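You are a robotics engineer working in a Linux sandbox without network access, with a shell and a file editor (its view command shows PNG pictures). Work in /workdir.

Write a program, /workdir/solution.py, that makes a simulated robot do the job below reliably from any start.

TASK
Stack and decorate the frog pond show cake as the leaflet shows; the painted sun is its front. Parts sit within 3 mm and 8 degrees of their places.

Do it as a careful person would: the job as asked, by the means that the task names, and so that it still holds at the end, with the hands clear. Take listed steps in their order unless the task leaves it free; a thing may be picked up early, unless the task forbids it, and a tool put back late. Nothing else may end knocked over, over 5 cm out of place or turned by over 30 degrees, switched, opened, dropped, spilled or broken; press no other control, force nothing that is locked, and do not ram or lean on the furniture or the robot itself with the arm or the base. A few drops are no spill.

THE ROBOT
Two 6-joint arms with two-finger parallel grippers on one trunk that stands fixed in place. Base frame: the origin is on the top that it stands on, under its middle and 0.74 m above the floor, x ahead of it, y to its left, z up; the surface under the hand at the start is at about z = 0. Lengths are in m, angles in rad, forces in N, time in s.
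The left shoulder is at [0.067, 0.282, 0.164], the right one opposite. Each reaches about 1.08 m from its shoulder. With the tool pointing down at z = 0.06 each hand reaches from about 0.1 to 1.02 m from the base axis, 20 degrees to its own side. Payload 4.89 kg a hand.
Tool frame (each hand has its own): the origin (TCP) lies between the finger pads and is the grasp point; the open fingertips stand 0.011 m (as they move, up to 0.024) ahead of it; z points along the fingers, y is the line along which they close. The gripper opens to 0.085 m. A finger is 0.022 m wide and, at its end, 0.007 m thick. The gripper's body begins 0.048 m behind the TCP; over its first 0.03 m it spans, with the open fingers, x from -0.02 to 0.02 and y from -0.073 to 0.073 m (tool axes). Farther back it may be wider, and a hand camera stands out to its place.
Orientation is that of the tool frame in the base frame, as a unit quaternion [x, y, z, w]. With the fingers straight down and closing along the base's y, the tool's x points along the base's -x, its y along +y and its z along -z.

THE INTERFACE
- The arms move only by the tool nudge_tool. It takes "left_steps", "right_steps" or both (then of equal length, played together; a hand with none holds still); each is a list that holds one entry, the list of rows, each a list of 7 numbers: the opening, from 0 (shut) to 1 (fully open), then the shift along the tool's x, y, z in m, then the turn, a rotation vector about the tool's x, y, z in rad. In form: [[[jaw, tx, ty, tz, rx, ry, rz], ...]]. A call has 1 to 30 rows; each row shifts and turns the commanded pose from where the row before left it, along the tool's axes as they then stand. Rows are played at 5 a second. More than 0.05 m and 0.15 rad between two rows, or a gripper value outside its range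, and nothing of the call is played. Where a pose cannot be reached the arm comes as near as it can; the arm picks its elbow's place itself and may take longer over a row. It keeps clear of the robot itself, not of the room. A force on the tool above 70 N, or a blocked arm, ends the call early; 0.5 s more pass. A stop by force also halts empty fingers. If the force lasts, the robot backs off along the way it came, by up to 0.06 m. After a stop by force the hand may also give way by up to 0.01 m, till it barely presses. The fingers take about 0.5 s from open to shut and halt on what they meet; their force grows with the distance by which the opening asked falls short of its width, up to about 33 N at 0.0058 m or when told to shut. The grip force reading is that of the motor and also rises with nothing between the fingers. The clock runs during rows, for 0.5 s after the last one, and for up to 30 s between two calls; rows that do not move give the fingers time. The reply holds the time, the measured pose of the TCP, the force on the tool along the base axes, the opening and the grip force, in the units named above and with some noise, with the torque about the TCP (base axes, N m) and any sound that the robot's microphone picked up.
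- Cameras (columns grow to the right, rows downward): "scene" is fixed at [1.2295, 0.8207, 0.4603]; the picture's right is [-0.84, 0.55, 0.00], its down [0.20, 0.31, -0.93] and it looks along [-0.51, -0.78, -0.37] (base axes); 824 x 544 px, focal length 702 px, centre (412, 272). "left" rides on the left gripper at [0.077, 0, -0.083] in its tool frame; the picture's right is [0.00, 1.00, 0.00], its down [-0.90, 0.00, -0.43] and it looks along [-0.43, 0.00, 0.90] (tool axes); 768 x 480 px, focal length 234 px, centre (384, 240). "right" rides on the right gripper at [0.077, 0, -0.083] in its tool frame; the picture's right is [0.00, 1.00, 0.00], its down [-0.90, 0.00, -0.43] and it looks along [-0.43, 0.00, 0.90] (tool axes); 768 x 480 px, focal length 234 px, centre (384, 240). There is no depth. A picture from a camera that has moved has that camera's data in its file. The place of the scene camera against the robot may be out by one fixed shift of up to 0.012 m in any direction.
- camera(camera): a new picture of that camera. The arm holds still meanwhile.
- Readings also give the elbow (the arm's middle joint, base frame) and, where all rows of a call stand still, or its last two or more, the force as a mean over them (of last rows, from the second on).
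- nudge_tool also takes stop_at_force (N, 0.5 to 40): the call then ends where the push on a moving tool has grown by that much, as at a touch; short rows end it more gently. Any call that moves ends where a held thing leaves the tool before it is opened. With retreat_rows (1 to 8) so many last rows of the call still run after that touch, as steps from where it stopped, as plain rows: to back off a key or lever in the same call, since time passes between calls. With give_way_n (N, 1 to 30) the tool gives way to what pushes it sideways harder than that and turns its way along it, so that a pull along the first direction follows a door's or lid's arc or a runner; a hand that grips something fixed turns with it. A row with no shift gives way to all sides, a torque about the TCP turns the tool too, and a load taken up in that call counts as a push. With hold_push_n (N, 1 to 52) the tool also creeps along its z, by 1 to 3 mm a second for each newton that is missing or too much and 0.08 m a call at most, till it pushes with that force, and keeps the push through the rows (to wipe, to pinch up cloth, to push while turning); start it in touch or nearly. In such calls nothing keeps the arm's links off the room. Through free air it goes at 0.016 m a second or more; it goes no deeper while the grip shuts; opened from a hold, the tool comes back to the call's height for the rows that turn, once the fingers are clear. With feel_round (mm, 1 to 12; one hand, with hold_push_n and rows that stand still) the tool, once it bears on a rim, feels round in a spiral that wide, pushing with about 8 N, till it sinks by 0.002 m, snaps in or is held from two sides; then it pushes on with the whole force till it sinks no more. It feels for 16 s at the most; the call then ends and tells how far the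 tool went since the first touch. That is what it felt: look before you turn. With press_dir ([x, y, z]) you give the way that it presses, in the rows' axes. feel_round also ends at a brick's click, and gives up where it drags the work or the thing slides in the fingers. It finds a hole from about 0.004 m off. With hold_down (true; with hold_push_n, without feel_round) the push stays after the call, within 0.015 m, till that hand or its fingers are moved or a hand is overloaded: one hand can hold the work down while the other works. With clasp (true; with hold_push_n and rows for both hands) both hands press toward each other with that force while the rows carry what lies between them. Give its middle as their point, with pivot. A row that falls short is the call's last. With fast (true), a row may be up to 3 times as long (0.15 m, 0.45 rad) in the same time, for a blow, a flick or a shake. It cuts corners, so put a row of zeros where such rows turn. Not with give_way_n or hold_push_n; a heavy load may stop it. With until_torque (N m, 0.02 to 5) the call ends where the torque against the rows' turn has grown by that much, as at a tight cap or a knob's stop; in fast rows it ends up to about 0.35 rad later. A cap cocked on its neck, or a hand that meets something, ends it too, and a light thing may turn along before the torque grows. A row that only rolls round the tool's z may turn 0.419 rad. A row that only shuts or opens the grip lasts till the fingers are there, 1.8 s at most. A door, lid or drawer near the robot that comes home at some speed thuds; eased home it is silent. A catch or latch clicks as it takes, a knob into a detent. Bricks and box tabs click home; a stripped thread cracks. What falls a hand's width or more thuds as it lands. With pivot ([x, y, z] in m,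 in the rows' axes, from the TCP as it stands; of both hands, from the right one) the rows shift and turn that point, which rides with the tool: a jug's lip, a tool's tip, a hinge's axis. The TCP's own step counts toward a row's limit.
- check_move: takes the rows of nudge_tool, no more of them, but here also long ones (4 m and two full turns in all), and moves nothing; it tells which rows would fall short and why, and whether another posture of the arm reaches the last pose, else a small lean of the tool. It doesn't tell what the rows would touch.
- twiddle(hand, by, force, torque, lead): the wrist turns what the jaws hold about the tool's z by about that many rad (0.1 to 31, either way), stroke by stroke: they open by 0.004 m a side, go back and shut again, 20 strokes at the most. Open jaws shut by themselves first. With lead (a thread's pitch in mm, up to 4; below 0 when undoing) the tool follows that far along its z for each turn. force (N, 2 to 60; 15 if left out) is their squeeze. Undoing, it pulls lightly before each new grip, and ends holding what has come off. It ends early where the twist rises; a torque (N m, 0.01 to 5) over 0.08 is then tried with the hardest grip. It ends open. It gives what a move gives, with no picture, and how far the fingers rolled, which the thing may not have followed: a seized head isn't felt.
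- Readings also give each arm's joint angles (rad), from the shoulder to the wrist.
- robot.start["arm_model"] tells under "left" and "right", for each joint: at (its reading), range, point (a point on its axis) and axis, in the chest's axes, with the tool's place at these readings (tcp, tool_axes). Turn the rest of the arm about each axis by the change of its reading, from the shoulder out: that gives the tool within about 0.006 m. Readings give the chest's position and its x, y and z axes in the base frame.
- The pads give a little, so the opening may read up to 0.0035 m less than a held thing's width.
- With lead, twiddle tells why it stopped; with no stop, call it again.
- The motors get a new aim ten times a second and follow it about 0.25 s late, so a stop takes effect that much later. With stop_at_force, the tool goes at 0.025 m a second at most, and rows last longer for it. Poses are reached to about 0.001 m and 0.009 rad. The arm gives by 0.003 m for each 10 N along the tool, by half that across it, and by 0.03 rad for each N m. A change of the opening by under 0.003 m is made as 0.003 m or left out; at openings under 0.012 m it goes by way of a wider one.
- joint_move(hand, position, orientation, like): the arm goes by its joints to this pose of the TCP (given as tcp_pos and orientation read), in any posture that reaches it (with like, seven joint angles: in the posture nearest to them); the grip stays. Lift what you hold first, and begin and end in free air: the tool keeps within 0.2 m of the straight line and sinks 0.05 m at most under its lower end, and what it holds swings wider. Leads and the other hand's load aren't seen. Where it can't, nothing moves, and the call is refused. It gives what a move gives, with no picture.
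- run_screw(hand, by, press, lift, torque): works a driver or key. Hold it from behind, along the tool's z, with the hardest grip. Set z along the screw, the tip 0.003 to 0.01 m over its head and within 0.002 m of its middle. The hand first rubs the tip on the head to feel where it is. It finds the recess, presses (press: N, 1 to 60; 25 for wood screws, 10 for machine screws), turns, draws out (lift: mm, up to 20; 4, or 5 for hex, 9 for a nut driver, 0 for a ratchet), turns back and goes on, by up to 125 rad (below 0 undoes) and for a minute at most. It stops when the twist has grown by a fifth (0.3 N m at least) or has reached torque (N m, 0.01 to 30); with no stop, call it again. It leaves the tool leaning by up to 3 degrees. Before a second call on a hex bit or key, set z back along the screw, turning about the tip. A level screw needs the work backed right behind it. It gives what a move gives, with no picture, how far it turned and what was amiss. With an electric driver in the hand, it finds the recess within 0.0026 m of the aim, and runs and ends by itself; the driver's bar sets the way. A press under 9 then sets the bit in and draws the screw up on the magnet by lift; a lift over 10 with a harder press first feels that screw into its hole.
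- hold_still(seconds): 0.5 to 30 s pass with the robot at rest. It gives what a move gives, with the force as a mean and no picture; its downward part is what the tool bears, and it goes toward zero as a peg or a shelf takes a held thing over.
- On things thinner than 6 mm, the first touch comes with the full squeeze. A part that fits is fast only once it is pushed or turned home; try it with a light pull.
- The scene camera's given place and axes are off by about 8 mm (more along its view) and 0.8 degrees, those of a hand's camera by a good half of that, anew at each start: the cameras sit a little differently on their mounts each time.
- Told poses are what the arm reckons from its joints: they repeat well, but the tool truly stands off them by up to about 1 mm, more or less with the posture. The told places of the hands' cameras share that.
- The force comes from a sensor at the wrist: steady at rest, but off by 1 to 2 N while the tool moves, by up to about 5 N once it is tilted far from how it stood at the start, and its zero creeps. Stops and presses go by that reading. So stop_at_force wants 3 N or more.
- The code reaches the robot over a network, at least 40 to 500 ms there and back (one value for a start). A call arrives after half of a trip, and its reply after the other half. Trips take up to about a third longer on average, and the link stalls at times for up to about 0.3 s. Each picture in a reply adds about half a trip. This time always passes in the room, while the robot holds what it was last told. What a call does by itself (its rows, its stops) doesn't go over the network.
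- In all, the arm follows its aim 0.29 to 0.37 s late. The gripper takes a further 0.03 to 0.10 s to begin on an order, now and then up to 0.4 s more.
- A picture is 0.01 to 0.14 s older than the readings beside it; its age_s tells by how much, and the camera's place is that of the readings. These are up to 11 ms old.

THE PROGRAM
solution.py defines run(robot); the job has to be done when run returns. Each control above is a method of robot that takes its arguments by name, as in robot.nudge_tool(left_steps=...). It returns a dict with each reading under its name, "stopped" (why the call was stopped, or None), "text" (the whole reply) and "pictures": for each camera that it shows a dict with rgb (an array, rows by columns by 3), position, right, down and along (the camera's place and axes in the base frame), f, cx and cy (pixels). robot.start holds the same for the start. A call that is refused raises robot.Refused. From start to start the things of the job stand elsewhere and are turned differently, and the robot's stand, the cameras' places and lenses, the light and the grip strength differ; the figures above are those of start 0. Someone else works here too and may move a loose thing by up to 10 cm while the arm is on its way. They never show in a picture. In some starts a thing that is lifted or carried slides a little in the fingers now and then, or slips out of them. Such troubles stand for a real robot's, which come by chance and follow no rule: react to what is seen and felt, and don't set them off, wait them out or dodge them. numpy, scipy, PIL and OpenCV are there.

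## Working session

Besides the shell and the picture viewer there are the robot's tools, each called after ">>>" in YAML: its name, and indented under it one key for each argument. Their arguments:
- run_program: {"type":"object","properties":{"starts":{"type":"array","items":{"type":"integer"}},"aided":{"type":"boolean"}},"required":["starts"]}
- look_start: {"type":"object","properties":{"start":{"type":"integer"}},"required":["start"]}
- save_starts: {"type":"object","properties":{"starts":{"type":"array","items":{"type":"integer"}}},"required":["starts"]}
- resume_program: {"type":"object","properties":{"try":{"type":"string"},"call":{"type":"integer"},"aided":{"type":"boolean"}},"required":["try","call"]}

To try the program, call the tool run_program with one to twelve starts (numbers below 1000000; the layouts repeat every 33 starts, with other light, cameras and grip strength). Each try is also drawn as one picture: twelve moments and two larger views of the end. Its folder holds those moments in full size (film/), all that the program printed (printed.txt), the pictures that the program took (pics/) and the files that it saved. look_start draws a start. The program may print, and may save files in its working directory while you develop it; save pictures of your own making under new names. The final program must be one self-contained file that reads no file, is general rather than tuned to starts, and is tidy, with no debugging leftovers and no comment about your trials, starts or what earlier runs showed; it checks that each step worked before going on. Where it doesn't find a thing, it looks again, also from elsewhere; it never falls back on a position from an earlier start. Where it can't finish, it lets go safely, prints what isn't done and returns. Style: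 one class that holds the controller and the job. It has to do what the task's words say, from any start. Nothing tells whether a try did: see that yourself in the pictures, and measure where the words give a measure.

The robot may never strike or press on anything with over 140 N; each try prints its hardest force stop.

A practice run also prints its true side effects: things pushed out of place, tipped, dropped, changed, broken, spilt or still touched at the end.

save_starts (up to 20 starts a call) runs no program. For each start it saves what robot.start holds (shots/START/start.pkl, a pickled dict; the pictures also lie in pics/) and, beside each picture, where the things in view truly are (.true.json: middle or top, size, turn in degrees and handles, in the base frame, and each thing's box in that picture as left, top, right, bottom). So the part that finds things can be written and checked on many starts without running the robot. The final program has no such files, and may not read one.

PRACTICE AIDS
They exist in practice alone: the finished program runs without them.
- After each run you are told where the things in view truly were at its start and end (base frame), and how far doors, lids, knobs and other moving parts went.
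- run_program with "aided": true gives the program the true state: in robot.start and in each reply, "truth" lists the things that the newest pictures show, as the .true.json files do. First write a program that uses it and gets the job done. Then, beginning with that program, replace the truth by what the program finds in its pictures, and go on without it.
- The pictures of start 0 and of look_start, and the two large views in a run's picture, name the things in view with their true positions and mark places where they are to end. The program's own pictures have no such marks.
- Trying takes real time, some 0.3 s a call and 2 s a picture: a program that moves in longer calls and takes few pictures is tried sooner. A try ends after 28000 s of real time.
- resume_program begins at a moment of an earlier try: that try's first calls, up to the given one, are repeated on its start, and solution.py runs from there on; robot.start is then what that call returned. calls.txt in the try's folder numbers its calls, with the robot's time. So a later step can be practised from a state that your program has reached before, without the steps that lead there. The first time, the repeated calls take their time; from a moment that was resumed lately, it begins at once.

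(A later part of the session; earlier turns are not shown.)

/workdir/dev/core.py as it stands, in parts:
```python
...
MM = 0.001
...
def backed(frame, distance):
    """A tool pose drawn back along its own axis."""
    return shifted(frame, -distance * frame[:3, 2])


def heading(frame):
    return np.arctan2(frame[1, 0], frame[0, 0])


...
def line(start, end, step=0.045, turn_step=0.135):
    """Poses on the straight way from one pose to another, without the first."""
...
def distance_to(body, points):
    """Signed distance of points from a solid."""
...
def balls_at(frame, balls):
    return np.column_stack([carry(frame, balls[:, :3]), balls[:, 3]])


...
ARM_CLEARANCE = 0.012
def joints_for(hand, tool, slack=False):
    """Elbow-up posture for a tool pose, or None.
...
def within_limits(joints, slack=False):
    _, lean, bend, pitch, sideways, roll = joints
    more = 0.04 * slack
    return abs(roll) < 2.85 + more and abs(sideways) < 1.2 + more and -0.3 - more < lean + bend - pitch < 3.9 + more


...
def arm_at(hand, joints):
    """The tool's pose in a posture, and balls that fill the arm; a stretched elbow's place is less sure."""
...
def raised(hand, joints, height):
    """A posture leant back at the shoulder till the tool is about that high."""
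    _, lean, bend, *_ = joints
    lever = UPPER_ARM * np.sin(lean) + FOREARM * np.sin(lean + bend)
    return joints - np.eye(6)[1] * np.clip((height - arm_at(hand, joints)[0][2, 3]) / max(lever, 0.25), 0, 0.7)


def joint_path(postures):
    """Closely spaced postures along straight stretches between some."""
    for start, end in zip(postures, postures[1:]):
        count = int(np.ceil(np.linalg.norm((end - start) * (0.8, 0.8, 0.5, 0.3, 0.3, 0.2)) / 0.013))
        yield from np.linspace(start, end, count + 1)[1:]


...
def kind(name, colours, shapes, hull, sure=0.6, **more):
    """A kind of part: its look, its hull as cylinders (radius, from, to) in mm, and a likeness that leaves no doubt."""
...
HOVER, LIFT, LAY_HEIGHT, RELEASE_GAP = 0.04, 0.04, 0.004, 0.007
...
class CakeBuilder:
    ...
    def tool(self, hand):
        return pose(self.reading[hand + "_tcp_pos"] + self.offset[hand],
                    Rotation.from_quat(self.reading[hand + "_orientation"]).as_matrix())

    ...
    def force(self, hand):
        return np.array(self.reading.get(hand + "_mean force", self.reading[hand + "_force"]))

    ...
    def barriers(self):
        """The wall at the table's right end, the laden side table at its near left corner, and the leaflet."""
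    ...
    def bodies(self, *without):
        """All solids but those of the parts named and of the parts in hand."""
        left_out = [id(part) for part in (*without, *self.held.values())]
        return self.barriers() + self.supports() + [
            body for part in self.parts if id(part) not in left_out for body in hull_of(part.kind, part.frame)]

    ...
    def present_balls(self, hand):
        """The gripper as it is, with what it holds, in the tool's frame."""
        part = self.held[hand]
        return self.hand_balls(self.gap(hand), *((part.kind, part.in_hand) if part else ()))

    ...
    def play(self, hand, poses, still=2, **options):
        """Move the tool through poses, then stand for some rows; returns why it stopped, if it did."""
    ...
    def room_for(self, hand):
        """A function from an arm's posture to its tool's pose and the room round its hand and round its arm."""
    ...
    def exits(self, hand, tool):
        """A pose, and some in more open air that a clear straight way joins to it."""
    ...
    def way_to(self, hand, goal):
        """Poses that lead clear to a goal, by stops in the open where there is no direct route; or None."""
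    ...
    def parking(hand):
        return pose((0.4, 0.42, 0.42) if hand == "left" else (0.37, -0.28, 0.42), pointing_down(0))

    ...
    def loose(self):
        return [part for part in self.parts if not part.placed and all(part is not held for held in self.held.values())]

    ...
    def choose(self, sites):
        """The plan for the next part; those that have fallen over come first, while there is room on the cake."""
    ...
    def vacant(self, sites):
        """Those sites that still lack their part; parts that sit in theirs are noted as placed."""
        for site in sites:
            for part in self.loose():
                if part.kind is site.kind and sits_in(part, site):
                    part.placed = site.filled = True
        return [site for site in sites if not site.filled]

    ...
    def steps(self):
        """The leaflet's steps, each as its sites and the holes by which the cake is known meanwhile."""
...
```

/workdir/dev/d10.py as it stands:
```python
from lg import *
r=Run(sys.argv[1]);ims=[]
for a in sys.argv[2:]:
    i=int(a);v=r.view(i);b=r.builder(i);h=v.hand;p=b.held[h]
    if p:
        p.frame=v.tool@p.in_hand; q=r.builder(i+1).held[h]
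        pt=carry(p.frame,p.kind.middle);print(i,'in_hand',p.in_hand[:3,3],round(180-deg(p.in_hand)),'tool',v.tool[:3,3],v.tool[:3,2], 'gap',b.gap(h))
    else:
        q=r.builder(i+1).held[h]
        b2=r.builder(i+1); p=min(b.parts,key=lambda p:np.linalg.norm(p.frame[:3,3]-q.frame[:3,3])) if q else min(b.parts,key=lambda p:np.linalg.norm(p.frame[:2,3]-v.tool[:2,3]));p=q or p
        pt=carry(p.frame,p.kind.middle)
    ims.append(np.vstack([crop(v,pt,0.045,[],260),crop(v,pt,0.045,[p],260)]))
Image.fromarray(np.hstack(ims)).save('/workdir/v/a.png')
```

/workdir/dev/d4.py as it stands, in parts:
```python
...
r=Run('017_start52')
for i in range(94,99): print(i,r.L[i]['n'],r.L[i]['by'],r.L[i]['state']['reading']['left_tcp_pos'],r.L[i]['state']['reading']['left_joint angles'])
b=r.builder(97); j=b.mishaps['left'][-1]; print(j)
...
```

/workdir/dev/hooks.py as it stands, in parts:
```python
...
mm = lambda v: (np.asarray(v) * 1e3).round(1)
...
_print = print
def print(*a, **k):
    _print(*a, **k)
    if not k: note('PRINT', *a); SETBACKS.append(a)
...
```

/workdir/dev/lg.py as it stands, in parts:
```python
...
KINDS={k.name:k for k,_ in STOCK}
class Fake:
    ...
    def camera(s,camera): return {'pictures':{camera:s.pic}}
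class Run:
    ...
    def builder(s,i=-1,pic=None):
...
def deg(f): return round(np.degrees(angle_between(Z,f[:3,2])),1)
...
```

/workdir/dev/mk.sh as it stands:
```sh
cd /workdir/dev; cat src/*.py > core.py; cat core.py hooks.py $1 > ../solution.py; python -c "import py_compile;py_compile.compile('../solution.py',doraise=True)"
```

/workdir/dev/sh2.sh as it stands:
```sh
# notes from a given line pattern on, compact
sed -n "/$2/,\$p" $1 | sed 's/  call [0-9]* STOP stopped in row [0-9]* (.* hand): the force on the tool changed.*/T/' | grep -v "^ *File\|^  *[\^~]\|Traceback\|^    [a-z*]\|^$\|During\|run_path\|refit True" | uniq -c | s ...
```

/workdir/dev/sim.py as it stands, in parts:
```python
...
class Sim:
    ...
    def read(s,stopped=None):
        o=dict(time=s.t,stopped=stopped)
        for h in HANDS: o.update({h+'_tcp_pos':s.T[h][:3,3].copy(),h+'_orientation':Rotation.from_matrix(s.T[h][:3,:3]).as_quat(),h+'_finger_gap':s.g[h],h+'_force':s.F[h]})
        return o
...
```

```bash
cd /workdir/dev; grep -h "^PICK" ../runs/01[0-9]_*/notes.txt | grep "lily" | grep -v " 0.0 sc" | wc -l; python - <<'E'
import glob,re
for f in sorted(glob.glob('/workdir/runs/0*/notes.txt')):
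    L=open(f).read().split('\n')
    for i,l in enumerate(L):
        m=re.match(r'PICK \S+ pic(\d+) (\w+) ([a-z ]+)\[.*\] ([\d.]+) sc (\S+) lean (\d+) spin (\S+) gap (\S+)',l)
        if m and float(m[4])>25 and f.split('/')[-2]>='011':
            nxt=[]
            for k in L[i+1:]:
                if k.startswith(('PICK','CHOOSE')): break
                if k.startswith('  grip'): nxt.append(re.sub(r'\s+',' ',k.replace('grip pic','g')))
                elif k.startswith('  in '): nxt.append('IN'+k.split('calls')[1])
                elif k.startswith('PRINT'): nxt.append(k[15:30])
                elif k.startswith('  conf'): nxt.append(k.split()[1]+' '+k.split()[-3])
            print(f.split('/')[-2][:11],m[1],m[3][:8],m[4],'L',m[6],'g',m[8],'|',' '.join(nxt)[:150])
E
```

```text
66
011_start35 34 lily pad 180.0 L 165 g 6.1 | 
011_start35 37 lily pad 180.0 L 120 g 6.1 | 
011_start35 40 lily pad 57.0 L 30 g 30.1 |  g41 [-1.6 -0.2 -0.9] [ 0.3 -4.4 -0.2] sc 0.9 IN 6 True cake
011_start36 25 pillar  90.0 L 90 g 19.0 | 
011_start36 28 pillar  90.0 L 60 g 19.0 |  g29 [0. 0. 0.] [0. 0. 0.] sc 0.83 IN 6 True cake
011_start36 107 frog  92.8 L 105 g 34.3 | 
011_start36 110 frog  87.5 L 45 g 34.3 |  g111 [-1.3 -1.8 -1.4] [5.3 0. 5.2] sc 0.64 the hole was no  g112 [-0.3 0.2 0.1] [-0.4 -0. -0.5] sc 0.64 the hole was no  g113 [0.3 0.4 0.2] [-1.2 -0.
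011_start38 44 lily pad 180.0 L 120 g 5.7 | 
011_start38 47 lily pad 57.0 L 15 g 29.7 |  g48 [ 0.2 -0.3 0.7] [ 0. -0. -0.] sc 0.95 IN 6 True cake
011_start39 43 lily pad 180.0 L 135 g 5.4 | 
011_start39 49 lily pad 57.0 L 45 g 30.3 |  g50 [0.3 0.1 0.3] [ 0. 0. -0.] sc 0.86 IN 4 True cake
011_start42 54 water li 180.0 L 120 g 6.0 | 
011_start42 57 water li 65.0 L 15 g 26.9 |  g58 [0.4 0.2 1.3] [ 0. 0. -0.] sc 0.74 IN 6 True cake
011_start42 61 water li 65.0 L 75 g 27.1 | 
011_start42 67 water li 65.0 L 60 g 28.1 |  g68 [-0.5 0.6 0.3] [-0.1 -0. -0.1] sc 0.75 IN 6 True cake
011_start43 34 lily pad 57.0 L 60 g 30.1 |  g35 [0. 0. 0.] [0. 0. 0.] sc 0.84  g36 [-0.5 -0.1 -0.3] [-0. 0. 0.] sc 0.92 IN 12 True cake
011_start44 45 lily pad 180.0 L 150 g 6.0 | 
011_start44 48 lily pad 180.0 L 150 g 6.0 | 
011_start44 51 lily pad 180.0 L 150 g 6.0 | 
011_start44 54 lily pad 180.0 L 150 g 6.0 | 
011_start44 57 lily pad 180.0 L 150 g 6.0 | 
011_start44 60 lily pad 180.0 L 150 g 6.0 | 
011_start44 63 lily pad 180.0 L 150 g 6.0 | 
011_start44 66 lily pad 180.0 L 150 g 6.0 | 
011_start44 69 lily pad 180.0 L 150 g 6.0 | 
011_start44 72 lily pad 180.0 L 150 g 6.0 | 
011_start44 75 lily pad 180.0 L 150 g 6.0 | 
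011_start44 78 lily pad 180.0 L 150 g 6.0 | 
011_start44 81 lily pad 180.0 L 150 g 6.0 | 
011_start44 84 lily pad 180.0 L 150 g 6.0 | 
011_start44 87 lily pad 180.0 L 150 g 6.0 | 
011_start44 90 lily pad 180.0 L 150 g 6.0 | : the lily pad   1 x middle tie  1 x small tier  3 x bulrush  4 x candle  3 x water lily  3 x lily pad  1 x frog
011_start45 85 frog  93.7 L 105 g 34.3 | 
011_start45 88 frog  85.7 L 30 g 34.3 |  g89 [0.2 0.3 0.3] [0.3 0. 0.7] sc 0.9  g90 [-0.2 -0. -0.3] [ 0.1 -0. 0.2] sc 0.9 IN 48 True cake
015_start46 36 lily pad 180.0 L 150 g 5.6 | 
015_start46 39 lily pad 180.0 L 165 g 6.0 | 
015_start46 46 lily pad 180.0 L 165 g 6.0 | 
015_start46 49 lily pad 180.0 L 165 g 6.0 | 
015_start46 52 lily pad 180.0 L 165 g 6.0 | 
015_start46 55 lily pad 180.0 L 165 g 6.0 | 
015_start46 58 lily pad 180.0 L 165 g 6.0 | 
015_start46 61 lily pad 180.0 L 165 g 6.0 | 
015_start46 64 lily pad 180.0 L 165 g 6.0 | 
015_start46 67 lily pad 180.0 L 165 g 6.0 | 
015_start46 70 lily pad 180.0 L 165 g 6.0 | 
015_start46 73 lily pad 180.0 L 165 g 6.0 | 
015_start46 76 lily pad 180.0 L 165 g 6.0 | 
015_start46 79 lily pad 180.0 L 165 g 6.0 | 
015_start46 82 lily pad 180.0 L 165 g 6.0 | 
015_start46 85 lily pad 180.0 L 165 g 6.0 | : the lily pad   1 x middle tie  1 x small tier  3 x bulrush  4 x candle  3 x water lily  3 x lily pad  1 x frog
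015_start47 40 lily pad 57.0 L 0 g 30.0 |  g41 [ 0. -0.1 -1.6] [0. 0. 0.] sc 0.96 IN 6 True cake
015_start47 92 frog  89.3 L 45 g 34.4 |  g93 [ 0.3 -0.8 0.3] [1.9 0. 1.7] sc 0.73  g94 [-0. 0. 0.] [ 0.1 -0. 0.1] sc 0.74 IN 101 True BOARD
015_start48 60 lily pad 180.0 L 120 g 6.1 | 
015_start48 63 lily pad 90.0 L 45 g 30.0 |  g64 [1.4 0. 1.4] [-0. -0. 0.] sc 0.96 IN 6 True cake
015_start48 101 frog  98.6 L 120 g 34.4 | 
015_start49 16 pillar  90.0 L 90 g 19.8 | 
015_start49 19 pillar  90.0 L 45 g 19.2 |  g20 [0. 0. 0.] [0. 0. 0.] sc 0.84 IN 6 True cake
015_start51 47 water li 180.0 L 120 g 6.0 | 
015_start51 50 water li 65.0 L 0 g 26.8 |  g51 [-0. 0.3 2. ] [ 0. -0. 0.] sc 0.64 IN 11 True cake
017_start52 57 water li 90.0 L 60 g 26.7 |  g58 [0. 0. 0.] [0. 0. 0.] sc 0.7 IN 6 True cake
017_start67 44 lily pad 57.0 L 50 g 30.0 |  g45 [0. 0. 0.] [0. 0. 0.] sc 0.86 IN 8 True cake
017_start67 48 water li 65.0 L 0 g 27.3 |  g49 [-0. 1. -0.] [-0.2 -0. 0. ] sc 0.73 IN 6 True cake
017_start73 93 frog  91.9 L 75 g 34.8 | 
017_start73 100 frog  96.0 L 45 g 35.5 |  g101 [ 2.1 1.3 -2.1] [-0.5 0. 0.4] sc 0.9  g103 [-0. -0. 0.] [-0.5 -0. 0.6] sc 0.89 IN 6 True cake
018_start53 54 water li 65.0 L 60 g 27.2 |  g55 [-3.3 1.1 1.9] [ 0. -0. 0.] sc 0.74 IN 6 True cake
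018_start54 49 lily pad 57.0 L 0 g 29.9 |  g50 [-0. 0.9 3.7] [-0.1 0. -0. ] sc 0.93 IN 7 True cake
018_start56 47 lily pad 180.0 L 135 g 6.1 | 
018_start56 50 lily pad 57.0 L 0 g 29.6 |  g51 [-0. 0.2 1.3] [ 0. -0. 0.] sc 0.93 IN 7 True cake
019_start61 34 lily pad 57.0 L 45 g 29.9 |  g35 [-0.3 0.1 -0.3] [ 0. -0. -0.] sc 0.83 IN 6 True cake
019_start61 47 water li 180.0 L 125 g 5.9 | 
019_start61 50 water li 65.0 L 0 g 27.3 |  g51 [0. 1. 4.] [ 0.1 -0. -0. ] sc 0.72  g52 [-0. 0.1 -0.8] [ 0. 0. -0.] sc 0.62 IN 14 True cake
019_start62 50 lily pad 180.0 L 125 g 6.0 | 
019_start62 53 lily pad 57.0 L 15 g 30.0 |  g54 [ -3.1 0.1 -11.7] [-0. 0. 0.] sc 0.96 the hole was no  g55 [-0.1 0. -0.3] [-0.1 0. 0. ] sc 0.95 the hole was no  g56 [0. 0. 0.] [0. 0. 0.] sc 0.9
019_start62 61 lily pad 57.0 L 30 g 30.0 |  g62 [ 2.4 -0.1 -4. ] [ 0. -0. 0.] sc 0.98 the hole was no  g63 [-0. -0.2 -0.1] [0. 0. 0.] sc 0.99 the hole was no  g64 [ 0.1 0.1 -0.2] [-0. -0. -0.] 
019_start62 69 lily pad 57.0 L 45 g 30.0 |  g70 [-0.4 0.8 -0.4] [-0. -0. 0.] sc 0.72 IN 6 True cake
019_start65 56 lily pad 180.0 L 140 g 6.0 | the lily pad ca the lily pad ca ^^^^^^^^^^^^^^^
```

```bash
cd /workdir/dev; sh sh2.sh ../runs/019_start62/notes.txt "PICK.*pic50" 60; python d10.py 019_start62 53 54 61 62 70
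```

```text
PICK 190-201 pic50 left lily pad [991.6 144.6  28. ] 180.0 sc 0.83 lean 125 spin 90 gap 6.0 Fz -1.4
  aim True [0. 0. 0.]
CHOOSE left lily pad [605.8 463.5  10.3] 75.2 cost 3.73 cake cpu 79
PICK 208-217 pic53 left lily pad [608.3 464.    1.5] 57.0 sc 0.84 lean 15 spin 90 gap 30.0 Fz -1.0
  grip pic54 [ -3.1   0.1 -11.7] [-0.  0.  0.] sc 0.96
  aim True [-0.3 -0.2  0. ]
13T;PRINT setback: the hole was not found
  grip pic55 [-0.1  0.  -0.3] [-0.1  0.   0. ] sc 0.95
  aim True [ 0.1 -0.   0.1]
14T;PRINT setback: the hole was not found
  grip pic56 [0. 0. 0.] [0. 0. 0.] sc 0.95
  aim True [ 0.5 -0.3 -0. ]
12T;PRINT setback: the hole was not found
  grip pic57 [0.2 0.4 0.6] [ 0.1 -0.  -0. ] sc 0.91
  aim True [ 0.1 -0.   0. ]
13T;PRINT setback: the hole was not found
FORGET 644 pic57 lily pad [609.8 454.2   8.5] 0.91
SEARCH 648 pic59 missing [] t 1124
CHOOSE left lily pad [609.9 459.    1.5] 55.7 cost 2.86 cake cpu 88
PICK 648-657 pic61 left lily pad [610.  458.7   1.5] 57.0 sc 0.89 lean 30 spin 90 gap 30.0 Fz -0.6
  grip pic62 [ 2.4 -0.1 -4. ] [ 0. -0.  0.] sc 0.98
  aim True [-0.4  2.4 -0.7]
11T;PRINT setback: the hole was not found
  grip pic63 [-0.  -0.2 -0.1] [0. 0. 0.] sc 0.99
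  aim True [ 0.3  0.  -0.3]
10T;PRINT setback: the hole was not found
  grip pic64 [ 0.1  0.1 -0.2] [-0. -0. -0.] sc 0.99
  aim True [-0.9 -0.4 -0.1]
16T;PRINT setback: the hole was not found
  grip pic65 [-0.2 -0.   0.5] [-0. -0. -0.] sc 0.97
  aim True [-2.3  1.  -0.1]
11T;PRINT setback: the hole was not found
FORGET 1079 pic65 lily pad [610.7 455.    3.1] 0.97
SEARCH 1083 pic67 missing [] t 1766
CHOOSE left lily pad [611.4 455.6   1. ] 56.3 cost 3.6 cake cpu 96
PICK 1083-1094 pic69 left lily pad [611.1 455.4   1.5] 57.0 sc 0.89 lean 45 spin 90 gap 30.0 Fz -0.1
  grip pic70 [-0.4  0.8 -0.4] [-0. -0.  0.] sc 0.72
  aim True [ 1.2 -0.   0.4]
  in [0.8 0.1 6.9] F [1.2 0.4 1.6] calls 6
  conf True pic71 0.94 [-0.  0.  0.] cake t 1813
CHOOSE left water lily [670.3 198.    0.1] 8.5 cost 1.44 cake cpu 105
PICK 1105-1115 pic73 left water lily [673.4 195.3   0. ] 0.0 sc 0.79 lean 0 spin 90 gap 27.5 Fz 0.4
  grip pic74 [0.  1.1 1.2] [ 0.1  0.  -0. ] sc 0.74
  aim True [ 0.4 -1.2  0.2]
  in [ 0.5  0.4 -0.7] F [-0.2  0.4  3.2] calls 6
  conf True pic75 0.66 [-0.  0.  0.] cake t 1868
CHOOSE left water lily [983.5 305.2   1.4] 8.2 cost 1.71 cake cpu 120
PICK 1126-1137 pic77 left water lily [980.7 307.5   0. ] 0.0 sc 0.79 lean 15 spin 90 gap 27.5 Fz -0.9
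  grip pic78 [-0.   1.  -0.1] [ 0.2  0.  -0. ] sc 0.77
  aim True [-0.3  0.4  0.1]
  in [0.2 0.1 1.2] F [1.8 0.6 0.6] calls 6
  conf True pic79 0.69 [-0. -0.  0.] cake t 1915
CHOOSE left water lily [866.3 489.3   0.4] 8.4 cost 1.7 cake cpu 130
PICK 1148-1156 pic81 left water lily [866.9 485.5   0. ] 0.0 sc 0.78 lean 0 spin 90 gap 28.0 Fz 0.3
  grip pic82 [0.  1.  1.2] [ 0.1 -0.  -0. ] sc 0.71
  aim True [ 0.2 -0.1 -0. ]
  in [ 0.2  0.2 -0.7] F [-0.4  0.3  2.9] calls 6
  conf True pic83 0.67 [0. 0. 0.] cake t 1964
CHOOSE left bulrush [718.4 270.5   8.4] 0.8 cost 0.13 cake cpu 140
PICK 1167-1176 pic85 left bulrush [717.1 270.2   8.7] 0.0 sc 0.86 lean 0 spin 90 gap 12.5 Fz 0.2
54 in_hand [0.0061 0.     0.0434] 15 tool [0.876  0.071  0.1636] [ 0.2238  0.1248 -0.9666] gap 0.0295
62 in_hand [-0.0058  0.      0.0412] 30 tool [0.8808 0.0896 0.1611] [-0.0089 -0.5061 -0.8624] gap 0.0295
70 in_hand [0.017  0.     0.0377] 45 tool [0.8764 0.089  0.16  ] [-0.0178 -0.7088 -0.7052] gap 0.03
```

View /workdir/v/a.png

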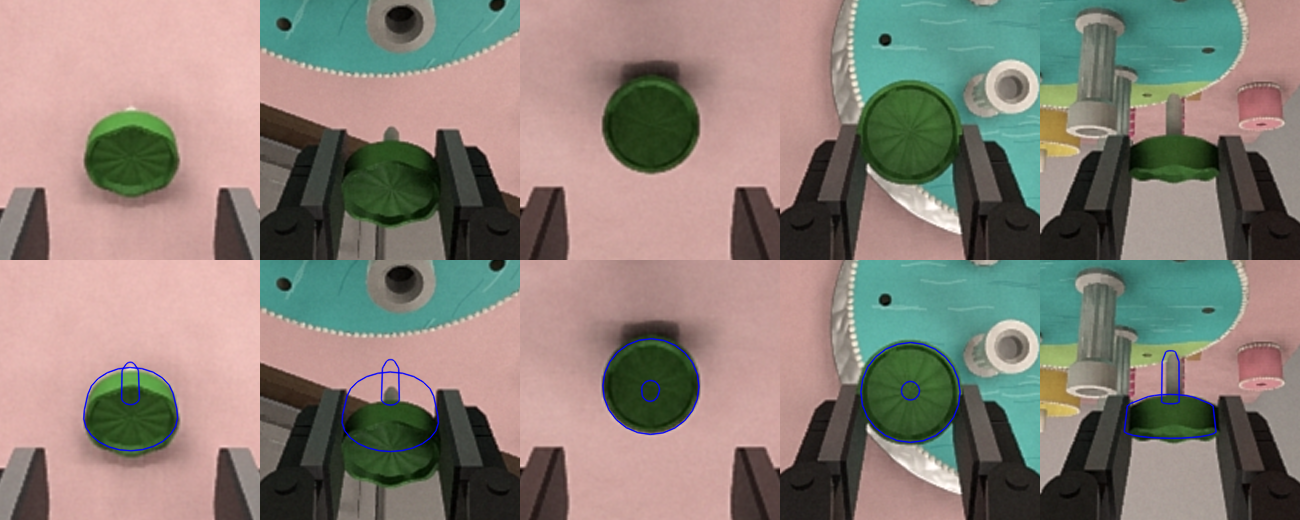

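```bash
cd /workdir/dev; cat d3.py; ls ../runs/019_start62; sed -n 205,240p ../runs/019_start62/calls.txt | cut -c1-260
```

```text
import re,glob,collections
tot=collections.Counter();bad=[]
for f in sorted(glob.glob('/workdir/runs/01[1-9]_*/notes.txt')):
    pick=None;grips=[]
    for l in open(f):
        if l.startswith('PICK'): pick=l.strip();grips=[]
        if l.startswith('  grip'): grips.append(re.sub(r'\s+',' ',l[7:].strip()))
        m=re.match(r'  in (\[.*?\]) F .* calls (\d+)',l)
        if m and pick:
            k=re.search(r'(left|right) ([a-z ]+) \[',pick);tot[k[2]]+=1
            if int(m[2])>11: bad.append((k[2],f[14:26],k[1],re.search(r'lean.*gap',pick)[0],m[1],m[2],grips[-1:]))
print(tot)
for b in sorted(bad): print(*b)
calls.txt
film
film.png
log.pkl
notes.txt
pics
printed.txt
solution.py
205 460.3 s nudge_tool
206 462.6 s nudge_tool
207 464.4 s nudge_tool
208 466.1 s nudge_tool
209 473.5 s nudge_tool
210 475.5 s nudge_tool
211 475.6 s camera
212 482.8 s nudge_tool
213 482.9 s camera
214 486.9 s nudge_tool
215 489.6 s nudge_tool
216 491.4 s nudge_tool
217 493.0 s nudge_tool
218 498.7 s nudge_tool
219 499.0 s camera
220 502.2 s nudge_tool
221 503.6 s nudge_tool
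222 505.0 s nudge_tool
223 506.4 s nudge_tool
224 508.1 s nudge_tool
225 509.1 s nudge_tool
226 510.5 s nudge_tool
227 512.5 s nudge_tool
228 513.5 s nudge_tool
229 514.8 s nudge_tool
230 516.2 s nudge_tool
231 517.6 s nudge_tool
232 519.6 s nudge_tool
233 520.6 s nudge_tool
234 521.9 s nudge_tool
235 523.3 s nudge_tool
236 524.7 s nudge_tool
237 526.5 s nudge_tool
238 527.4 s nudge_tool
239 528.8 s nudge_tool
240 530.1 s nudge_tool
```

```bash
cd /workdir/dev; cp ../solution.py /tmp/sol_keep.py; cat > ../solution.py <<'E'
def run(robot):
    r = robot.start
    print(r['left_tcp_pos'], r['left_orientation'], r['left_finger_gap'])
    for cam in ('left','scene'):
        o = robot.camera(camera=cam)
        for t in o.get('truth', []):
            if 'pad' in str(t.get('name')): print(cam, t)
E
sed -n 655,662p ../runs/019_start62/calls.txt
```

```text
655 1140.8 s nudge_tool
656 1142.6 s nudge_tool
657 1144.2 s nudge_tool
658 1148.7 s nudge_tool
659 1148.9 s camera
660 1152.0 s nudge_tool
661 1153.3 s nudge_tool
662 1154.7 s nudge_tool
```

>>> resume_program:
  try: "019_start62"
  call: 219
  aided: true

```text
start 62: the program ran to its end; ended at 500 s after 2 calls; force stops 0; side effects: show pad3 is still touched; picture: runs/020_start62/film.png
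truly, at the start (base frame, m): show cake base middle [0.815, 0.029, 0.041], turned 179.0 degrees; middle cake tier middle [0.682, -0.307, 0.047], turned 160.0 degrees; small cake tier middle [0.976, -0.239, 0.023], turned 140.0 degrees; cake candle middle [0.876, -0.187, 0.043], turned 90.0 degrees; cake candle middle [0.876, -0.133, 0.043], turned 90.0 degrees; cake candle middle [0.822, -0.187, 0.043], turned 90.0 degrees; cake candle middle [0.822, -0.133, 0.043], turned 90.0 degrees; cake pillar middle [0.802, -0.287, 0.034], turned 139.0 degrees; cake pillar middle [0.626, -0.059, 0.034], turned 163.0 degrees; cake pillar middle [0.868, -0.406, 0.034], turned 173.0 degrees; cake pillar middle [0.905, -0.292, 0.034], turned 151.0 degrees; sugar lily pad middle [0.849, 0.199, 0.014], turned 12.0 degrees; sugar lily pad middle [0.949, 0.198, 0.014], turned 179.0 degrees; sugar lily pad middle [0.976, 0.092, 0.014], turned -111.0 degrees; sugar water lily middle [0.98, 0.307, 0.018], turned -113.0 degrees; sugar water lily middle [0.673, 0.194, 0.018], turned 114.0 degrees
truly, at the end (base frame, m): show cake base middle [0.815, 0.029, 0.041], turned 179.0 degrees; middle cake tier middle [0.682, -0.307, 0.047], turned 160.0 degrees; small cake tier middle [0.976, -0.239, 0.023], turned 140.0 degrees; cake candle middle [0.876, -0.187, 0.043], turned 90.0 degrees; cake candle middle [0.876, -0.133, 0.043], turned 90.0 degrees; cake candle middle [0.822, -0.187, 0.043], turned 90.0 degrees; cake candle middle [0.822, -0.133, 0.043], turned 90.0 degrees; cake pillar middle [0.787, 0.057, 0.098], turned 137.0 degrees; cake pillar middle [0.843, 0.056, 0.098], turned 147.0 degrees; cake pillar middle [0.786, 0.002, 0.098], turned 165.0 degrees; cake pillar middle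 [0.842, 0.001, 0.098], turned 150.0 degrees; sugar lily pad middle [0.737, 0.03, 0.078], turned 25.0 degrees; sugar lily pad middle [0.793, 0.103, 0.078], turned 146.0 degrees; sugar lily pad middle [0.882, 0.074, 0.145], turned -140.0 degrees; sugar water lily middle [0.98, 0.307, 0.018], turned -113.0 degrees; sugar water lily middle [0.673, 0.194, 0.018], turned 114.0 degrees
[0.876, 0.0711, 0.1657] [-0.246, 0.961, 0.033, 0.125] 0.0295
left {'name': 'sugar lily pad', 'centre': [0.737, 0.03, 0.078], 'size': [0.031, 0.031, 0.028], 'yaw': 25.0, 'tilt': 0, 'foot_top_z': [0.064, 0.092]}
left {'name': 'sugar lily pad', 'centre': [0.793, 0.103, 0.078], 'size': [0.031, 0.031, 0.028], 'yaw': 146.0, 'tilt': 0, 'foot_top_z': [0.064, 0.092]}
left {'name': 'sugar lily pad', 'centre': [0.882, 0.074, 0.145], 'size': [0.031, 0.031, 0.028], 'yaw': -140.0, 'tilt': 2, 'foot_top_z': [0.131, 0.16]}
scene {'name': 'sugar lily pad', 'centre': [0.737, 0.03, 0.078], 'size': [0.031, 0.031, 0.028], 'yaw': 25.0, 'tilt': 0, 'foot_top_z': [0.064, 0.092]}
scene {'name': 'sugar lily pad', 'centre': [0.793, 0.103, 0.078], 'size': [0.031, 0.031, 0.028], 'yaw': 146.0, 'tilt': 0, 'foot_top_z': [0.064, 0.092]}
scene {'name': 'sugar lily pad', 'centre': [0.882, 0.074, 0.145], 'size': [0.031, 0.031, 0.028], 'yaw': -140.0, 'tilt': 2, 'foot_top_z': [0.131, 0.16]}
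```

```bash
cd /workdir/dev; sh sh2.sh ../runs/019_start65/notes.txt "FORGET.*lily pad" 60 | cut -c1-130; cat dry.py | head -60; cat dryall.sh
```

```text
FORGET 178 pic42 lily pad [568.2 471.8   0. ] 0.89
PRINT setback: what the hand closed on is not as wide as a lily pad
SEARCH 183 pic44 missing [] t 417
CHOOSE left lily pad [498.5 477.5  29.2] 179.8 cost 9.82 TABLE cpu 80
PRINT setback: the left hand has no clear way
CHOOSE left lily pad [498.5 477.7  28. ] 180.0 cost 9.99 TABLE cpu 106
PRINT setback: the left hand has no clear way
CHOOSE left lily pad [498.4 477.7  28. ] 180.0 cost 10.04 TABLE cpu 135
PRINT setback: the left hand has no clear way
CHOOSE left lily pad [498.4 477.7  28. ] 180.0 cost 10.1 TABLE cpu 161
PRINT setback: the left hand has no clear way
CHOOSE left lily pad [498.4 477.7  28. ] 180.0 cost 10.26 TABLE cpu 193
PRINT setback: the left hand has no clear way
CHOOSE left lily pad [498.3 477.7  28. ] 180.0 cost 10.33 TABLE cpu 219
PRINT setback: the left hand has no clear way
CHOOSE left lily pad [498.4 477.8  28. ] 180.0 cost 10.65 TABLE cpu 246
PRINT setback: the left hand has no clear way
CHOOSE left lily pad [498.4 478.   28. ] 180.0 cost 10.54 TABLE cpu 271
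PRINT setback: the left hand has no clear way
CHOOSE left lily pad [498.5 477.8  28. ] 180.0 cost 10.7 TABLE cpu 294
PRINT setback: the left hand has no clear way
CHOOSE left lily pad [498.3 477.7  28. ] 180.0 cost 10.85 TABLE cpu 317
PICK 212-222 pic56 left lily pad [498.3 477.8  28. ] 180.0 sc 0.82 lean 140 spin 90 gap 6.0 Fz 0.3
      2 PRINT setback: the lily pad can not be placed with this grip
        **{hand + "_steps": [[[float(value) for value in (jaw, *row)] for row in rows]]}, **options)
RuntimeError: practice cap
PRINT ^^^^^^^^^^^^^^^^^^^^^^^^^^^^^^^^^^^^^^^^^^^^^^^^^^
RuntimeError: practice cap
cpu 368 sim 756.6 calls 223 pics 58
from wl import *
SAVE=1
def dry(w,edit=None):
    b=world(w);out=[];T=time.process_time()
    if edit: edit(b)
    for h in HANDS: b.reading[h+'_tcp_pos']=b.parking(h)[:3,3];b.reading[h+'_orientation']=[0,1,0,0]
    for ns,(sites,b.marks) in enumerate(b.steps()):
        k=sites[0].kind
        for n in range(4+len(sites)):
            S=b.vacant(sites)
            if not S: break
            t=time.process_time()
            pl=b.choose(S)
            if pl is None:
                if SAVE: pickle.dump(dict(step=ns,parts=[{**vars(p),'kind':p.kind.name} for p in b.parts]),open(f'/workdir/dev/stuck{w}_{k.name[:5].strip()}.pkl','wb'))
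                L=[p for p in b.loose() if p.kind is k]
                out.append('**NO %s %s t%.0f'%(k.name,[(p.frame[:2,3].round(2).tolist(),int(deg(p.frame))) for p in L[:3]],time.process_time()-t))
                for p,s in zip(L,S): p.frame=s.base.frame@s.seat
                b.vacant(sites);break
            t=time.process_time()-t;p=pl.part
            c,site,seat=min(((b.place_cost(pl.hand,s,seat,pl.in_hand,packed(b.bodies(p)),1.2*MM),s,seat) for s,seat in seats_of(pl.sites)),key=lambda x:x[0])
            where='' if site.base is b.cake else 'BOARD' if site.depth else 'TABLE'
            if pl.cost>5 or where or t>10: out.append('%s %s%s d%d l%d c%.0f%s%s'%(pl.hand[0],k.name[-6:],where,deg(p.frame),180-deg(pl.in_hand),pl.cost,' sh' if c[1]>0.006 else '',' t%.0f'%t if t>10 else ''))
            p.frame=seat
            if where=='TABLE':
                t=min((0,*k.lying),key=lambda t:abs(t-deg(seat)));a=seat[:3,2];c=carry(seat,Z*k.seen_at)
                f=pose(c,turn(Z*np.arctan2(a[1],a[0]))@turn(Y*np.radians(t)))@pose(-Z*k.seen_at);p.frame=shifted(f,-Z*lowest(k,f))
        else: out.append('**LOOP '+k.name)
    print(w,'x%.2f'%b.cake.frame[0,3],' | '.join(out).replace('[','').replace(']',''),'cpu',round(time.process_time()-T),flush=True)
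if __name__=='__main__':
    for w in sys.argv[1:]: dry(int(w))
export OMP_NUM_THREADS=1 OPENBLAS_NUM_THREADS=1
echo ${@:-1 7 24 25 26 28 31 32 17 8 29 2 3 4 5 6 9 10 11 12 13 16 19 20 21 22 23 27 30} | tr ' ' '\n' | xargs -P2 -n1 python dry.py 2>&1 | sort -n | cut -c1-260 | tail -32
```

```bash
cd /workdir/dev; cp /tmp/sol_keep.py ../solution.py; cat > e1.py <<'E'
from lg import *
r=Run('019_start65')
for i in range(43,58):
    e=r.L[i]; b=r.builder(i); print(i,e['n'],e.get('by'),b.tool('left')[:3,3],b.tool('left')[:3,2])
b=r.builder(46)
print('cake',b.cake.frame[:3,3],'table',b.table.frame[:3,3],b.table.half,heading(b.table.frame))
for bb in b.barriers(): print(bb.frame[:3,3],bb.half)
for p in b.loose(): print(p.kind.name,p.frame[:3,3],deg(p.frame))
sites=b.steps()[1][0]
t=time.time();pl=b.choose(b.vacant(sites)[-1:]);print(time.time()-t,pl.cost,pl.tool,joints_for('left',pl.tool))
goal=backed(pl.tool,HOVER)
t=time.time();print(b.way_to('left',goal) is not None,time.time()-t)
room=b.room_for('left');print(room(joints_for('left',goal))[1],joints_for('left',goal),joints_for('left',b.tool('left')))
print([e[:3,3] for e in b.exits('left',goal)])
pickle.dump((pl.tool,),open('/tmp/e1.pkl','wb'))
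E
python e1.py
```

```text
43 181 ['fill', 'search_again', 'look_at', 'look'] [0.5723 0.4776 0.1776] [ 0.0036 -0.0027 -1.    ]
44 183 ['fill', 'search_again', 'look_at', 'look'] [0.5737 0.4688 0.1777] [-0.0011 -0.0038 -1.    ]
45 185 ['g', 'pick', 'watch', 'look'] [0.5048 0.4983 0.1358] [-0.0012  0.0016 -1.    ]
46 188 ['g', 'pick', 'watch', 'look'] [0.505  0.4994 0.1336] [-0.0028  0.0004 -1.    ]
47 191 ['g', 'pick', 'watch', 'look'] [0.505  0.4994 0.1337] [-0.0028  0.0004 -1.    ]
48 194 ['g', 'pick', 'watch', 'look'] [0.5049 0.4995 0.1337] [ 0.0068 -0.0024 -1.    ]
49 197 ['g', 'pick', 'watch', 'look'] [0.5048 0.4984 0.1343] [-0.0012  0.0016 -1.    ]
50 200 ['g', 'pick', 'watch', 'look'] [0.505  0.4993 0.1332] [-0.0028  0.0004 -1.    ]
51 203 ['g', 'pick', 'watch', 'look'] [0.5043 0.4995 0.1344] [ 0.004 -0.002 -1.   ]
52 205 ['g', 'pick', 'watch', 'look'] [0.4884 0.44   0.069 ] [ 0.168   0.622  -0.7648]
53 208 ['g', 'pick', 'watch', 'look'] [0.5043 0.4991 0.134 ] [ 0.0008  0.0056 -1.    ]
54 211 ['g', 'pick', 'watch', 'look'] [0.5055 0.4998 0.1338] [-0.0016 -0.0012 -1.    ]
55 214 ['g', 'pick', 'watch', 'look'] [0.5042 0.4992 0.1338] [ 0.0052 -0.0036 -1.    ]
56 216 ['g', 'pick', 'watch', 'look'] [0.5261 0.4496 0.0691] [-0.4519  0.4585 -0.7652]
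57 223 None [0.507  0.4684 0.0785] [-0.4565  0.4537 -0.7653]
cake [0.5868 0.0374 0.0819] table [0.4905 0.0555 0.    ] [0.6015 0.3375] 1.5707963267948966
[ 0.4905 -0.646   0.5   ] [0.1 1.2 1. ]
[-0.147  0.817  0.   ] [0.3   0.3   0.125]
[0.2652 0.0665 0.1325] [0.004  0.2142 0.153 ]
[0.2437 0.0673 0.    ] [0.098  0.2142 0.004 ]
[0.2067 0.0688 0.075 ] [0.045 0.135 0.075]
middle tier [ 0.5516 -0.4141 -0.0002] 3.3
small tier [ 0.7442 -0.3747 -0.0006] 1.5
bulrush [0.5238 0.2214 0.0082] 0.4
bulrush [0.5222 0.2837 0.0092] 0.4
bulrush [0.5219 0.346  0.0082] 0.9
candle [ 0.6501 -0.181   0.0122] 1.0
candle [ 0.636  -0.2331  0.0117] 1.2
candle [ 0.5839 -0.2197  0.0122] 0.7
candle [ 0.597  -0.1664  0.0126] 2.0
water lily [ 0.4358  0.2262 -0.0007] 10.4
water lily [ 0.4053  0.0342 -0.0004] 9.3
water lily [ 0.7042  0.4587 -0.0012] 11.4
frog [ 0.7628  0.4402 -0.0006] 1.0
lily pad [0.4985 0.4777 0.028 ] 180.0
13.04506778717041 9.99411175039352 [[-0.4544  0.7073  0.5415  0.4872]
 [ 0.4547  0.7069 -0.5418  0.489 ]
 [-0.766  -0.     -0.6428  0.0359]
 [ 0.      0.      0.      1.    ]] [ 0.9785  0.2171  2.5529  0.2252 -0.8507  1.8666]
False 9.413317441940308
[0.03   0.0298] [ 1.0691  0.081   2.5334  0.3222 -0.8262  1.997 ] [ 0.4766  0.0081  2.1377  0.0023  0.0016 -0.806 ]
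[array([0.4655, 0.5107, 0.0616]), array([0.4114, 0.5648, 0.1259]), array([0.4114, 0.5648, 0.1259]), array([0.4655, 0.5107, 0.1116]), array([0.3681, 0.6082, 0.1773])]
```

```bash
cd /workdir/dev; cat > e2.py <<'E'
from lg import *
r=Run('019_start65')
def why(b,hand,origin,goal):
    start, end, room = joints_for(hand, origin, slack=True), joints_for(hand, goal), b.room_for(hand)
    ends = [room(start), room(end)];print('ends',ends[0][1],ends[1][1],start,end)
    for height in (0.0, 0.1, 0.16, 0.21, 0.26, 0.32, 0.38, 0.45):
        for k,joints in enumerate(joint_path([start, raised(hand, start, height), raised(hand, end, height), end])):
            tool, free = room(joints)
            needed = np.min([np.full(2, ARM_CLEARANCE)] + [had + 0.15 * np.linalg.norm((tool - at)[:3, 3]) for at, had in ends], axis=0)
            if (free < needed - MM).any() or not within_limits(joints, slack=True):
                S=b.bodies();arm=arm_at(hand,joints)[1];D=np.array([distance_to(s,arm[:,:3])-arm[:,3] for s in S]);i,j=np.unravel_index(D.argmin(),D.shape)
                hb=balls_at(tool,b.present_balls(hand));D2=np.array([(distance_to(s,hb[:,:3])-hb[:,3]).min() for s in S])
                print(height,k,free,needed,within_limits(joints,True),tool[:3,3],'arm',i,j,'hand',D2.argmin(),S[D2.argmin()].frame[:3,3]);break
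        else: print(height,'ok')
b=r.builder(46);tool,=pickle.load(open('/tmp/e1.pkl','rb'))
b.opening['left']=0.018
why(b,'left',b.tool('left'),backed(tool,HOVER))
why(b,'left',b.tool('left'),b.parking('left'))
why(b,'left',b.parking('left'),backed(tool,HOVER))
b=r.builder(57)
why(b,'left',b.tool('left'),b.parking('left'))
E
python e2.py
```

```text
ends [0.03   0.0232] [0.03   0.0298] [ 0.4766  0.0081  2.1377  0.0023  0.0016 -0.806 ] [ 1.0691  0.081   2.5334  0.3222 -0.8262  1.997 ]
0.0 13 [0.03   0.0104] [0.012 0.012] True [0.4879 0.5012 0.098 ] arm 2 5 hand 83 [0.4985 0.4777 0.019 ]
0.1 15 [0.03   0.0109] [0.012 0.012] True [0.4802 0.4971 0.1059] arm 2 5 hand 83 [0.4985 0.4777 0.019 ]
0.16 32 [0.03   0.0105] [0.012 0.012] True [0.4471 0.4745 0.1348] arm 2 5 hand 83 [0.4985 0.4777 0.019 ]
0.21 55 [0.03   0.0106] [0.012 0.012] True [0.4142 0.4379 0.172 ] arm 2 5 hand 37 [0.521  0.3451 0.0947]
0.26 71 [0.03   0.0107] [0.012 0.012] True [0.3988 0.4122 0.1912] arm 2 5 hand 37 [0.521  0.3451 0.0947]
0.32 84 [0.03   0.0104] [0.012 0.012] True [0.3956 0.4044 0.1959] arm 2 5 hand 37 [0.521  0.3451 0.0947]
0.38 94 [0.03   0.0108] [0.012 0.012] True [0.3933 0.3997 0.1988] arm 2 5 hand 37 [0.521  0.3451 0.0947]
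0.45 94 [0.03   0.0108] [0.012 0.012] True [0.3933 0.3997 0.1988] arm 2 5 hand 37 [0.521  0.3451 0.0947]
ends [0.03   0.0232] [0.03 0.03] [ 0.4766  0.0081  2.1377  0.0023  0.0016 -0.806 ] [ 0.4051 -0.3983  1.6946  0.      0.      0.4051]
0.0 ok
0.1 ok
0.16 ok
0.21 ok
0.26 ok
0.32 ok
0.38 ok
0.45 ok
ends [0.03 0.03] [0.03   0.0298] [ 0.4051 -0.3983  1.6946  0.      0.      0.4051] [ 1.0691  0.081   2.5334  0.3222 -0.8262  1.997 ]
0.0 32 [0.03   0.0106] [0.012 0.012] True [0.4809 0.4888 0.2075] arm 2 5 hand 83 [0.4985 0.4777 0.019 ]
0.1 34 [0.03   0.0104] [0.012 0.012] True [0.4665 0.479  0.2107] arm 2 5 hand 37 [0.521  0.3451 0.0947]
0.16 38 [0.03   0.0104] [0.012 0.012] True [0.4408 0.4566 0.2197] arm 2 5 hand 37 [0.521  0.3451 0.0947]
0.21 44 [0.03   0.0105] [0.012 0.012] True [0.4175 0.4304 0.2257] arm 2 5 hand 37 [0.521  0.3451 0.0947]
0.26 49 [0.03   0.0104] [0.012 0.012] True [0.4056 0.4131 0.2261] arm 2 5 hand 37 [0.521  0.3451 0.0947]
0.32 49 [0.03   0.0104] [0.012 0.012] True [0.4056 0.4131 0.2261] arm 2 5 hand 37 [0.521  0.3451 0.0947]
0.38 49 [0.03   0.0104] [0.012 0.012] True [0.4056 0.4131 0.2261] arm 2 5 hand 37 [0.521  0.3451 0.0947]
0.45 57 [0.03   0.0108] [0.012 0.012] True [0.4023 0.4081 0.2272] arm 2 5 hand 37 [0.521  0.3451 0.0947]
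ends [0.03   0.0242] [0.03 0.03] [ 0.1316  0.3715  1.8931  0.4745  0.5348 -2.356 ] [ 0.4051 -0.3983  1.6946  0.      0.      0.4051]
0.0 ok
0.1 ok
0.16 ok
0.21 ok
0.26 ok
0.32 ok
0.38 ok
0.45 ok
```

```bash
cd /workdir/dev; grep -h "blocked\|held up\|was stopped" ../runs/01[5-9]*/printed.txt | cut -c1-220 | sort | uniq -c | head -20; grep -l "was stopped" ../runs/01[5-9]*/printed.txt; sh sh2.sh ../runs/019_start62/notes.txt "CHOOSE left lily pad .97" 14; cat > e3.py <<'E'
from lg import *
r=Run('019_start62')
for i in range(43,50):
    e=r.L[i]; b=r.builder(i); h='left';j=joints_for(h,b.tool(h),slack=True)
    S=b.bodies();arm=arm_at(h,j)[1];D=np.array([distance_to(s,arm[:,:3])-arm[:,3] for s in S]);a,k=np.unravel_index(D.argmin(),D.shape)
    print(i,e['n'],e.get('by')[-3:],b.tool('left')[:3,3],j,a,k,D.min())
print(b.mishaps)
for j in b.mishaps['left']:
    S=b.bodies();t,arm=arm_at(h,j);D=np.array([distance_to(s,arm[:,:3])-arm[:,3] for s in S]);a,k=np.unravel_index(D.argmin(),D.shape);print(t[:3,3],a,k,D.min(),arm[k], np.sort(D.min(1))[:4],np.argsort(D.min(1))[:4])
print(b.leaflet.frame,b.leaflet.doubt)
E
python e3.py
```

```text
      5 setback: the left hand was stopped: stopped in row 1 (left hand): the arm was blocked (forearm on something outside); the commanded pose is now the measured one
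      1 setback: the left hand was stopped: stopped in row 1 (left hand): the held thing left the tool; the commanded pose is now the measured one
      2 setback: the left hand was stopped: stopped in row 2 (left hand): the arm was blocked (forearm on something outside); the commanded pose is now the measured one
      1 setback: the left hand was stopped: stopped in row 28 (left hand): the arm was blocked (forearm on something outside); the commanded pose is now the measured one
      3 setback: the left hand was stopped: stopped in row 3 (left hand): the arm was blocked (forearm on something outside); the commanded pose is now the measured one
      2 setback: the left hand was stopped: stopped in row 4 (left hand): the held thing left the tool; the commanded pose is now the measured one
      1 setback: the left hand was stopped: stopped in row 6 (left hand): the arm was blocked (upper arm on something outside); the commanded pose is now the measured one
      1 setback: the right hand was stopped: stopped in row 15 (right hand): the arm was blocked (forearm on something outside); the commanded pose is now the measured one
      3 setback: the right hand was stopped: stopped in row 4 (right hand): the held thing left the tool; the commanded pose is now the measured one
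      1 setback: the right hand was stopped: stopped in row 5 (right hand): the arm was blocked; the commanded pose is now the measured one
      1 setback: the right hand was stopped: stopped in row 6 (right hand): the arm was blocked (forearm on something outside); the commanded pose is now the measured one
../runs/015_start46/printed.txt
../runs/015_start48/printed.txt
../runs/017_start52/printed.txt
../runs/017_start73/printed.txt
../runs/018_start53/printed.txt
../runs/018_start55/printed.txt
../runs/018_start58/printed.txt
../runs/019_start62/printed.txt
CHOOSE left lily pad [977.9  93.4   0.1] 3.0 cost 5.61 cake cpu 64
  call 180 STOP stopped in row 6 (left hand): the arm was blocked (upper arm on something outside); the commanded pose is now the measured o
PRINT setback: the left hand was stopped: stopped in row 6 (left hand): the arm was blocked (upper arm on something outside); the commanded 
CHOOSE left lily pad [976.3  92.9   0. ] 0.0 cost 6.2 cake cpu 66
      2 FORGET 185 pic46 lily pad [976.1  92.5   0. ] 0.94
PRINT setback: the lily pad is not where it was
SEARCH 190 pic48 missing [] t 418
CHOOSE left lily pad [992.  144.1  28.7] 179.3 cost 9.49 TABLE cpu 73
PICK 190-201 pic50 left lily pad [991.6 144.6  28. ] 180.0 sc 0.83 lean 125 spin 90 gap 6.0 Fz -1.4
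  aim True [0. 0. 0.]
CHOOSE left lily pad [605.8 463.5  10.3] 75.2 cost 3.73 cake cpu 79
PICK 208-217 pic53 left lily pad [608.3 464.    1.5] 57.0 sc 0.84 lean 15 spin 90 gap 30.0 Fz -1.0
  grip pic54 [ -3.1   0.1 -11.7] [-0.  0.  0.] sc 0.96
  aim True [-0.3 -0.2  0. ]
43 176 ['pick', 'watch', 'look'] [0.9363 0.1182 0.1263] [-0.1867  0.9362  0.9575 -0.4958  0.0005 -0.9032] 69 71 0.08369313554861639
44 178 ['pick', 'watch', 'look'] [0.9543 0.1316 0.0679] [-0.0077  1.0615  0.979  -0.4687 -0.6556  0.8855] 2 18 0.03976227566225794
45 183 ['pick', 'watch', 'look'] [0.9349 0.118  0.1228] [-0.1852  0.9345  0.9721 -0.499  -0.0072 -0.8951] 69 71 0.08064098155702526
46 185 ['pick', 'watch', 'look'] [0.9542 0.1314 0.068 ] [-0.0086  1.0609  0.977  -0.4656 -0.6523 -2.2591] 2 18 0.03981704491956417
47 188 ['search_again', 'look_at', 'look'] [0.9391 0.1042 0.1737] [-0.2018  1.0825  0.439  -0.2545  0.0034 -0.6179] 2 32 0.02532042733370153
48 190 ['search_again', 'look_at', 'look'] [0.9359 0.0949 0.1738] [-0.2132  1.0947  0.4115 -0.2461  0.0065  0.8764] 2 32 0.02047950307495238
49 192 ['pick', 'watch', 'look'] [0.9495 0.1666 0.1262] [-0.1313  0.9287  0.9764 -0.5035 -0.0032 -0.8985] 2 18 0.08273103889534868
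{'left': [array([-0.0342,  1.12  ,  0.8706, -0.4983, -0.638 ,  0.8563]), array([-0.0474,  1.1429,  0.892 , -0.514 , -0.6012,  0.8577]), array([-0.0376,  1.1517,  0.8756, -0.4892, -0.6417, -2.2978])], 'right': []}
[0.9712 0.1105 0.0665] 2 18 0.019488132187336187 [0.3681 0.2714 0.3155 0.0498] [0.0195 0.0607 0.0656 0.0748] [ 2 27 26 37]
[0.9685 0.1057 0.0403] 2 19 0.011235404332987982 [0.387  0.2663 0.3163 0.0499] [0.0112 0.0399 0.0436 0.054 ] [ 2 27 26 37]
[0.9683 0.1068 0.04  ] 2 18 0.010222182284388585 [0.3722 0.2702 0.3055 0.0498] [0.0102 0.0415 0.0449 0.0534] [ 2 27 26 37]
[[ 1.     -0.0087  0.      0.5494]
 [ 0.0087  1.      0.      0.0192]
 [ 0.      0.      1.      0.    ]
 [ 0.      0.      0.      1.    ]] 0.002008060133948275
```

```bash
cd /workdir/dev; cat > m30.py <<'E'
def main(b):
    st=pickle.loads(bytes.fromhex(STATE))
    for k in('opening','mount','offset','cake','table','leaflet','boards','marks','unseen'): setattr(b,k,st[k])
    b.parts=[Record(**{**p,'kind':KINDS[p['kind']]}) for p in st['parts']]
    h='left';goal=np.array(GOAL)
    def rep(tag):
        j=joints_for(h,b.tool(h),slack=True);S=b.barriers();arm=arm_at(h,j)[1];D=np.array([distance_to(s,arm[:,:3])-arm[:,3] for s in S]);a,k=np.unravel_index(D.argmin(),D.shape)
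        _print(tag,mm(b.tool(h)[:3,3]),j.round(3),np.round(b.reading['left_joint angles'],3),b.reading['left_elbow'],a,k,mm(D.min()),b.force(h))
    rep('start')
    for p in line(b.tool(h),goal,0.004):
        s=b.play(h,[p],still=2);rep(str(s)[:40])
        if s: break
    b.robot.r.camera(camera='scene');b.robot.r.camera(camera='right')
E
python - <<'E'
from lg import *
r=Run('019_start62');b=r.builder(-1);st=r.L[44]['state']
b2=r.builder(49)
goal=arm_at('left',b2.mishaps['left'][1])[0]
s=open('m30.py').read()
open('m31.py','w').write(f"STATE='{pickle.dumps(st).hex()}'\nGOAL={goal.tolist()}\n"+s)
E
sh mk.sh m31.py; sed -n 176,181p ../runs/019_start62/calls.txt
```

```text
176 383.9 s camera
177 389.1 s nudge_tool
178 389.3 s camera
179 391.3 s nudge_tool
180 394.7 s nudge_tool
181 396.3 s nudge_tool
```

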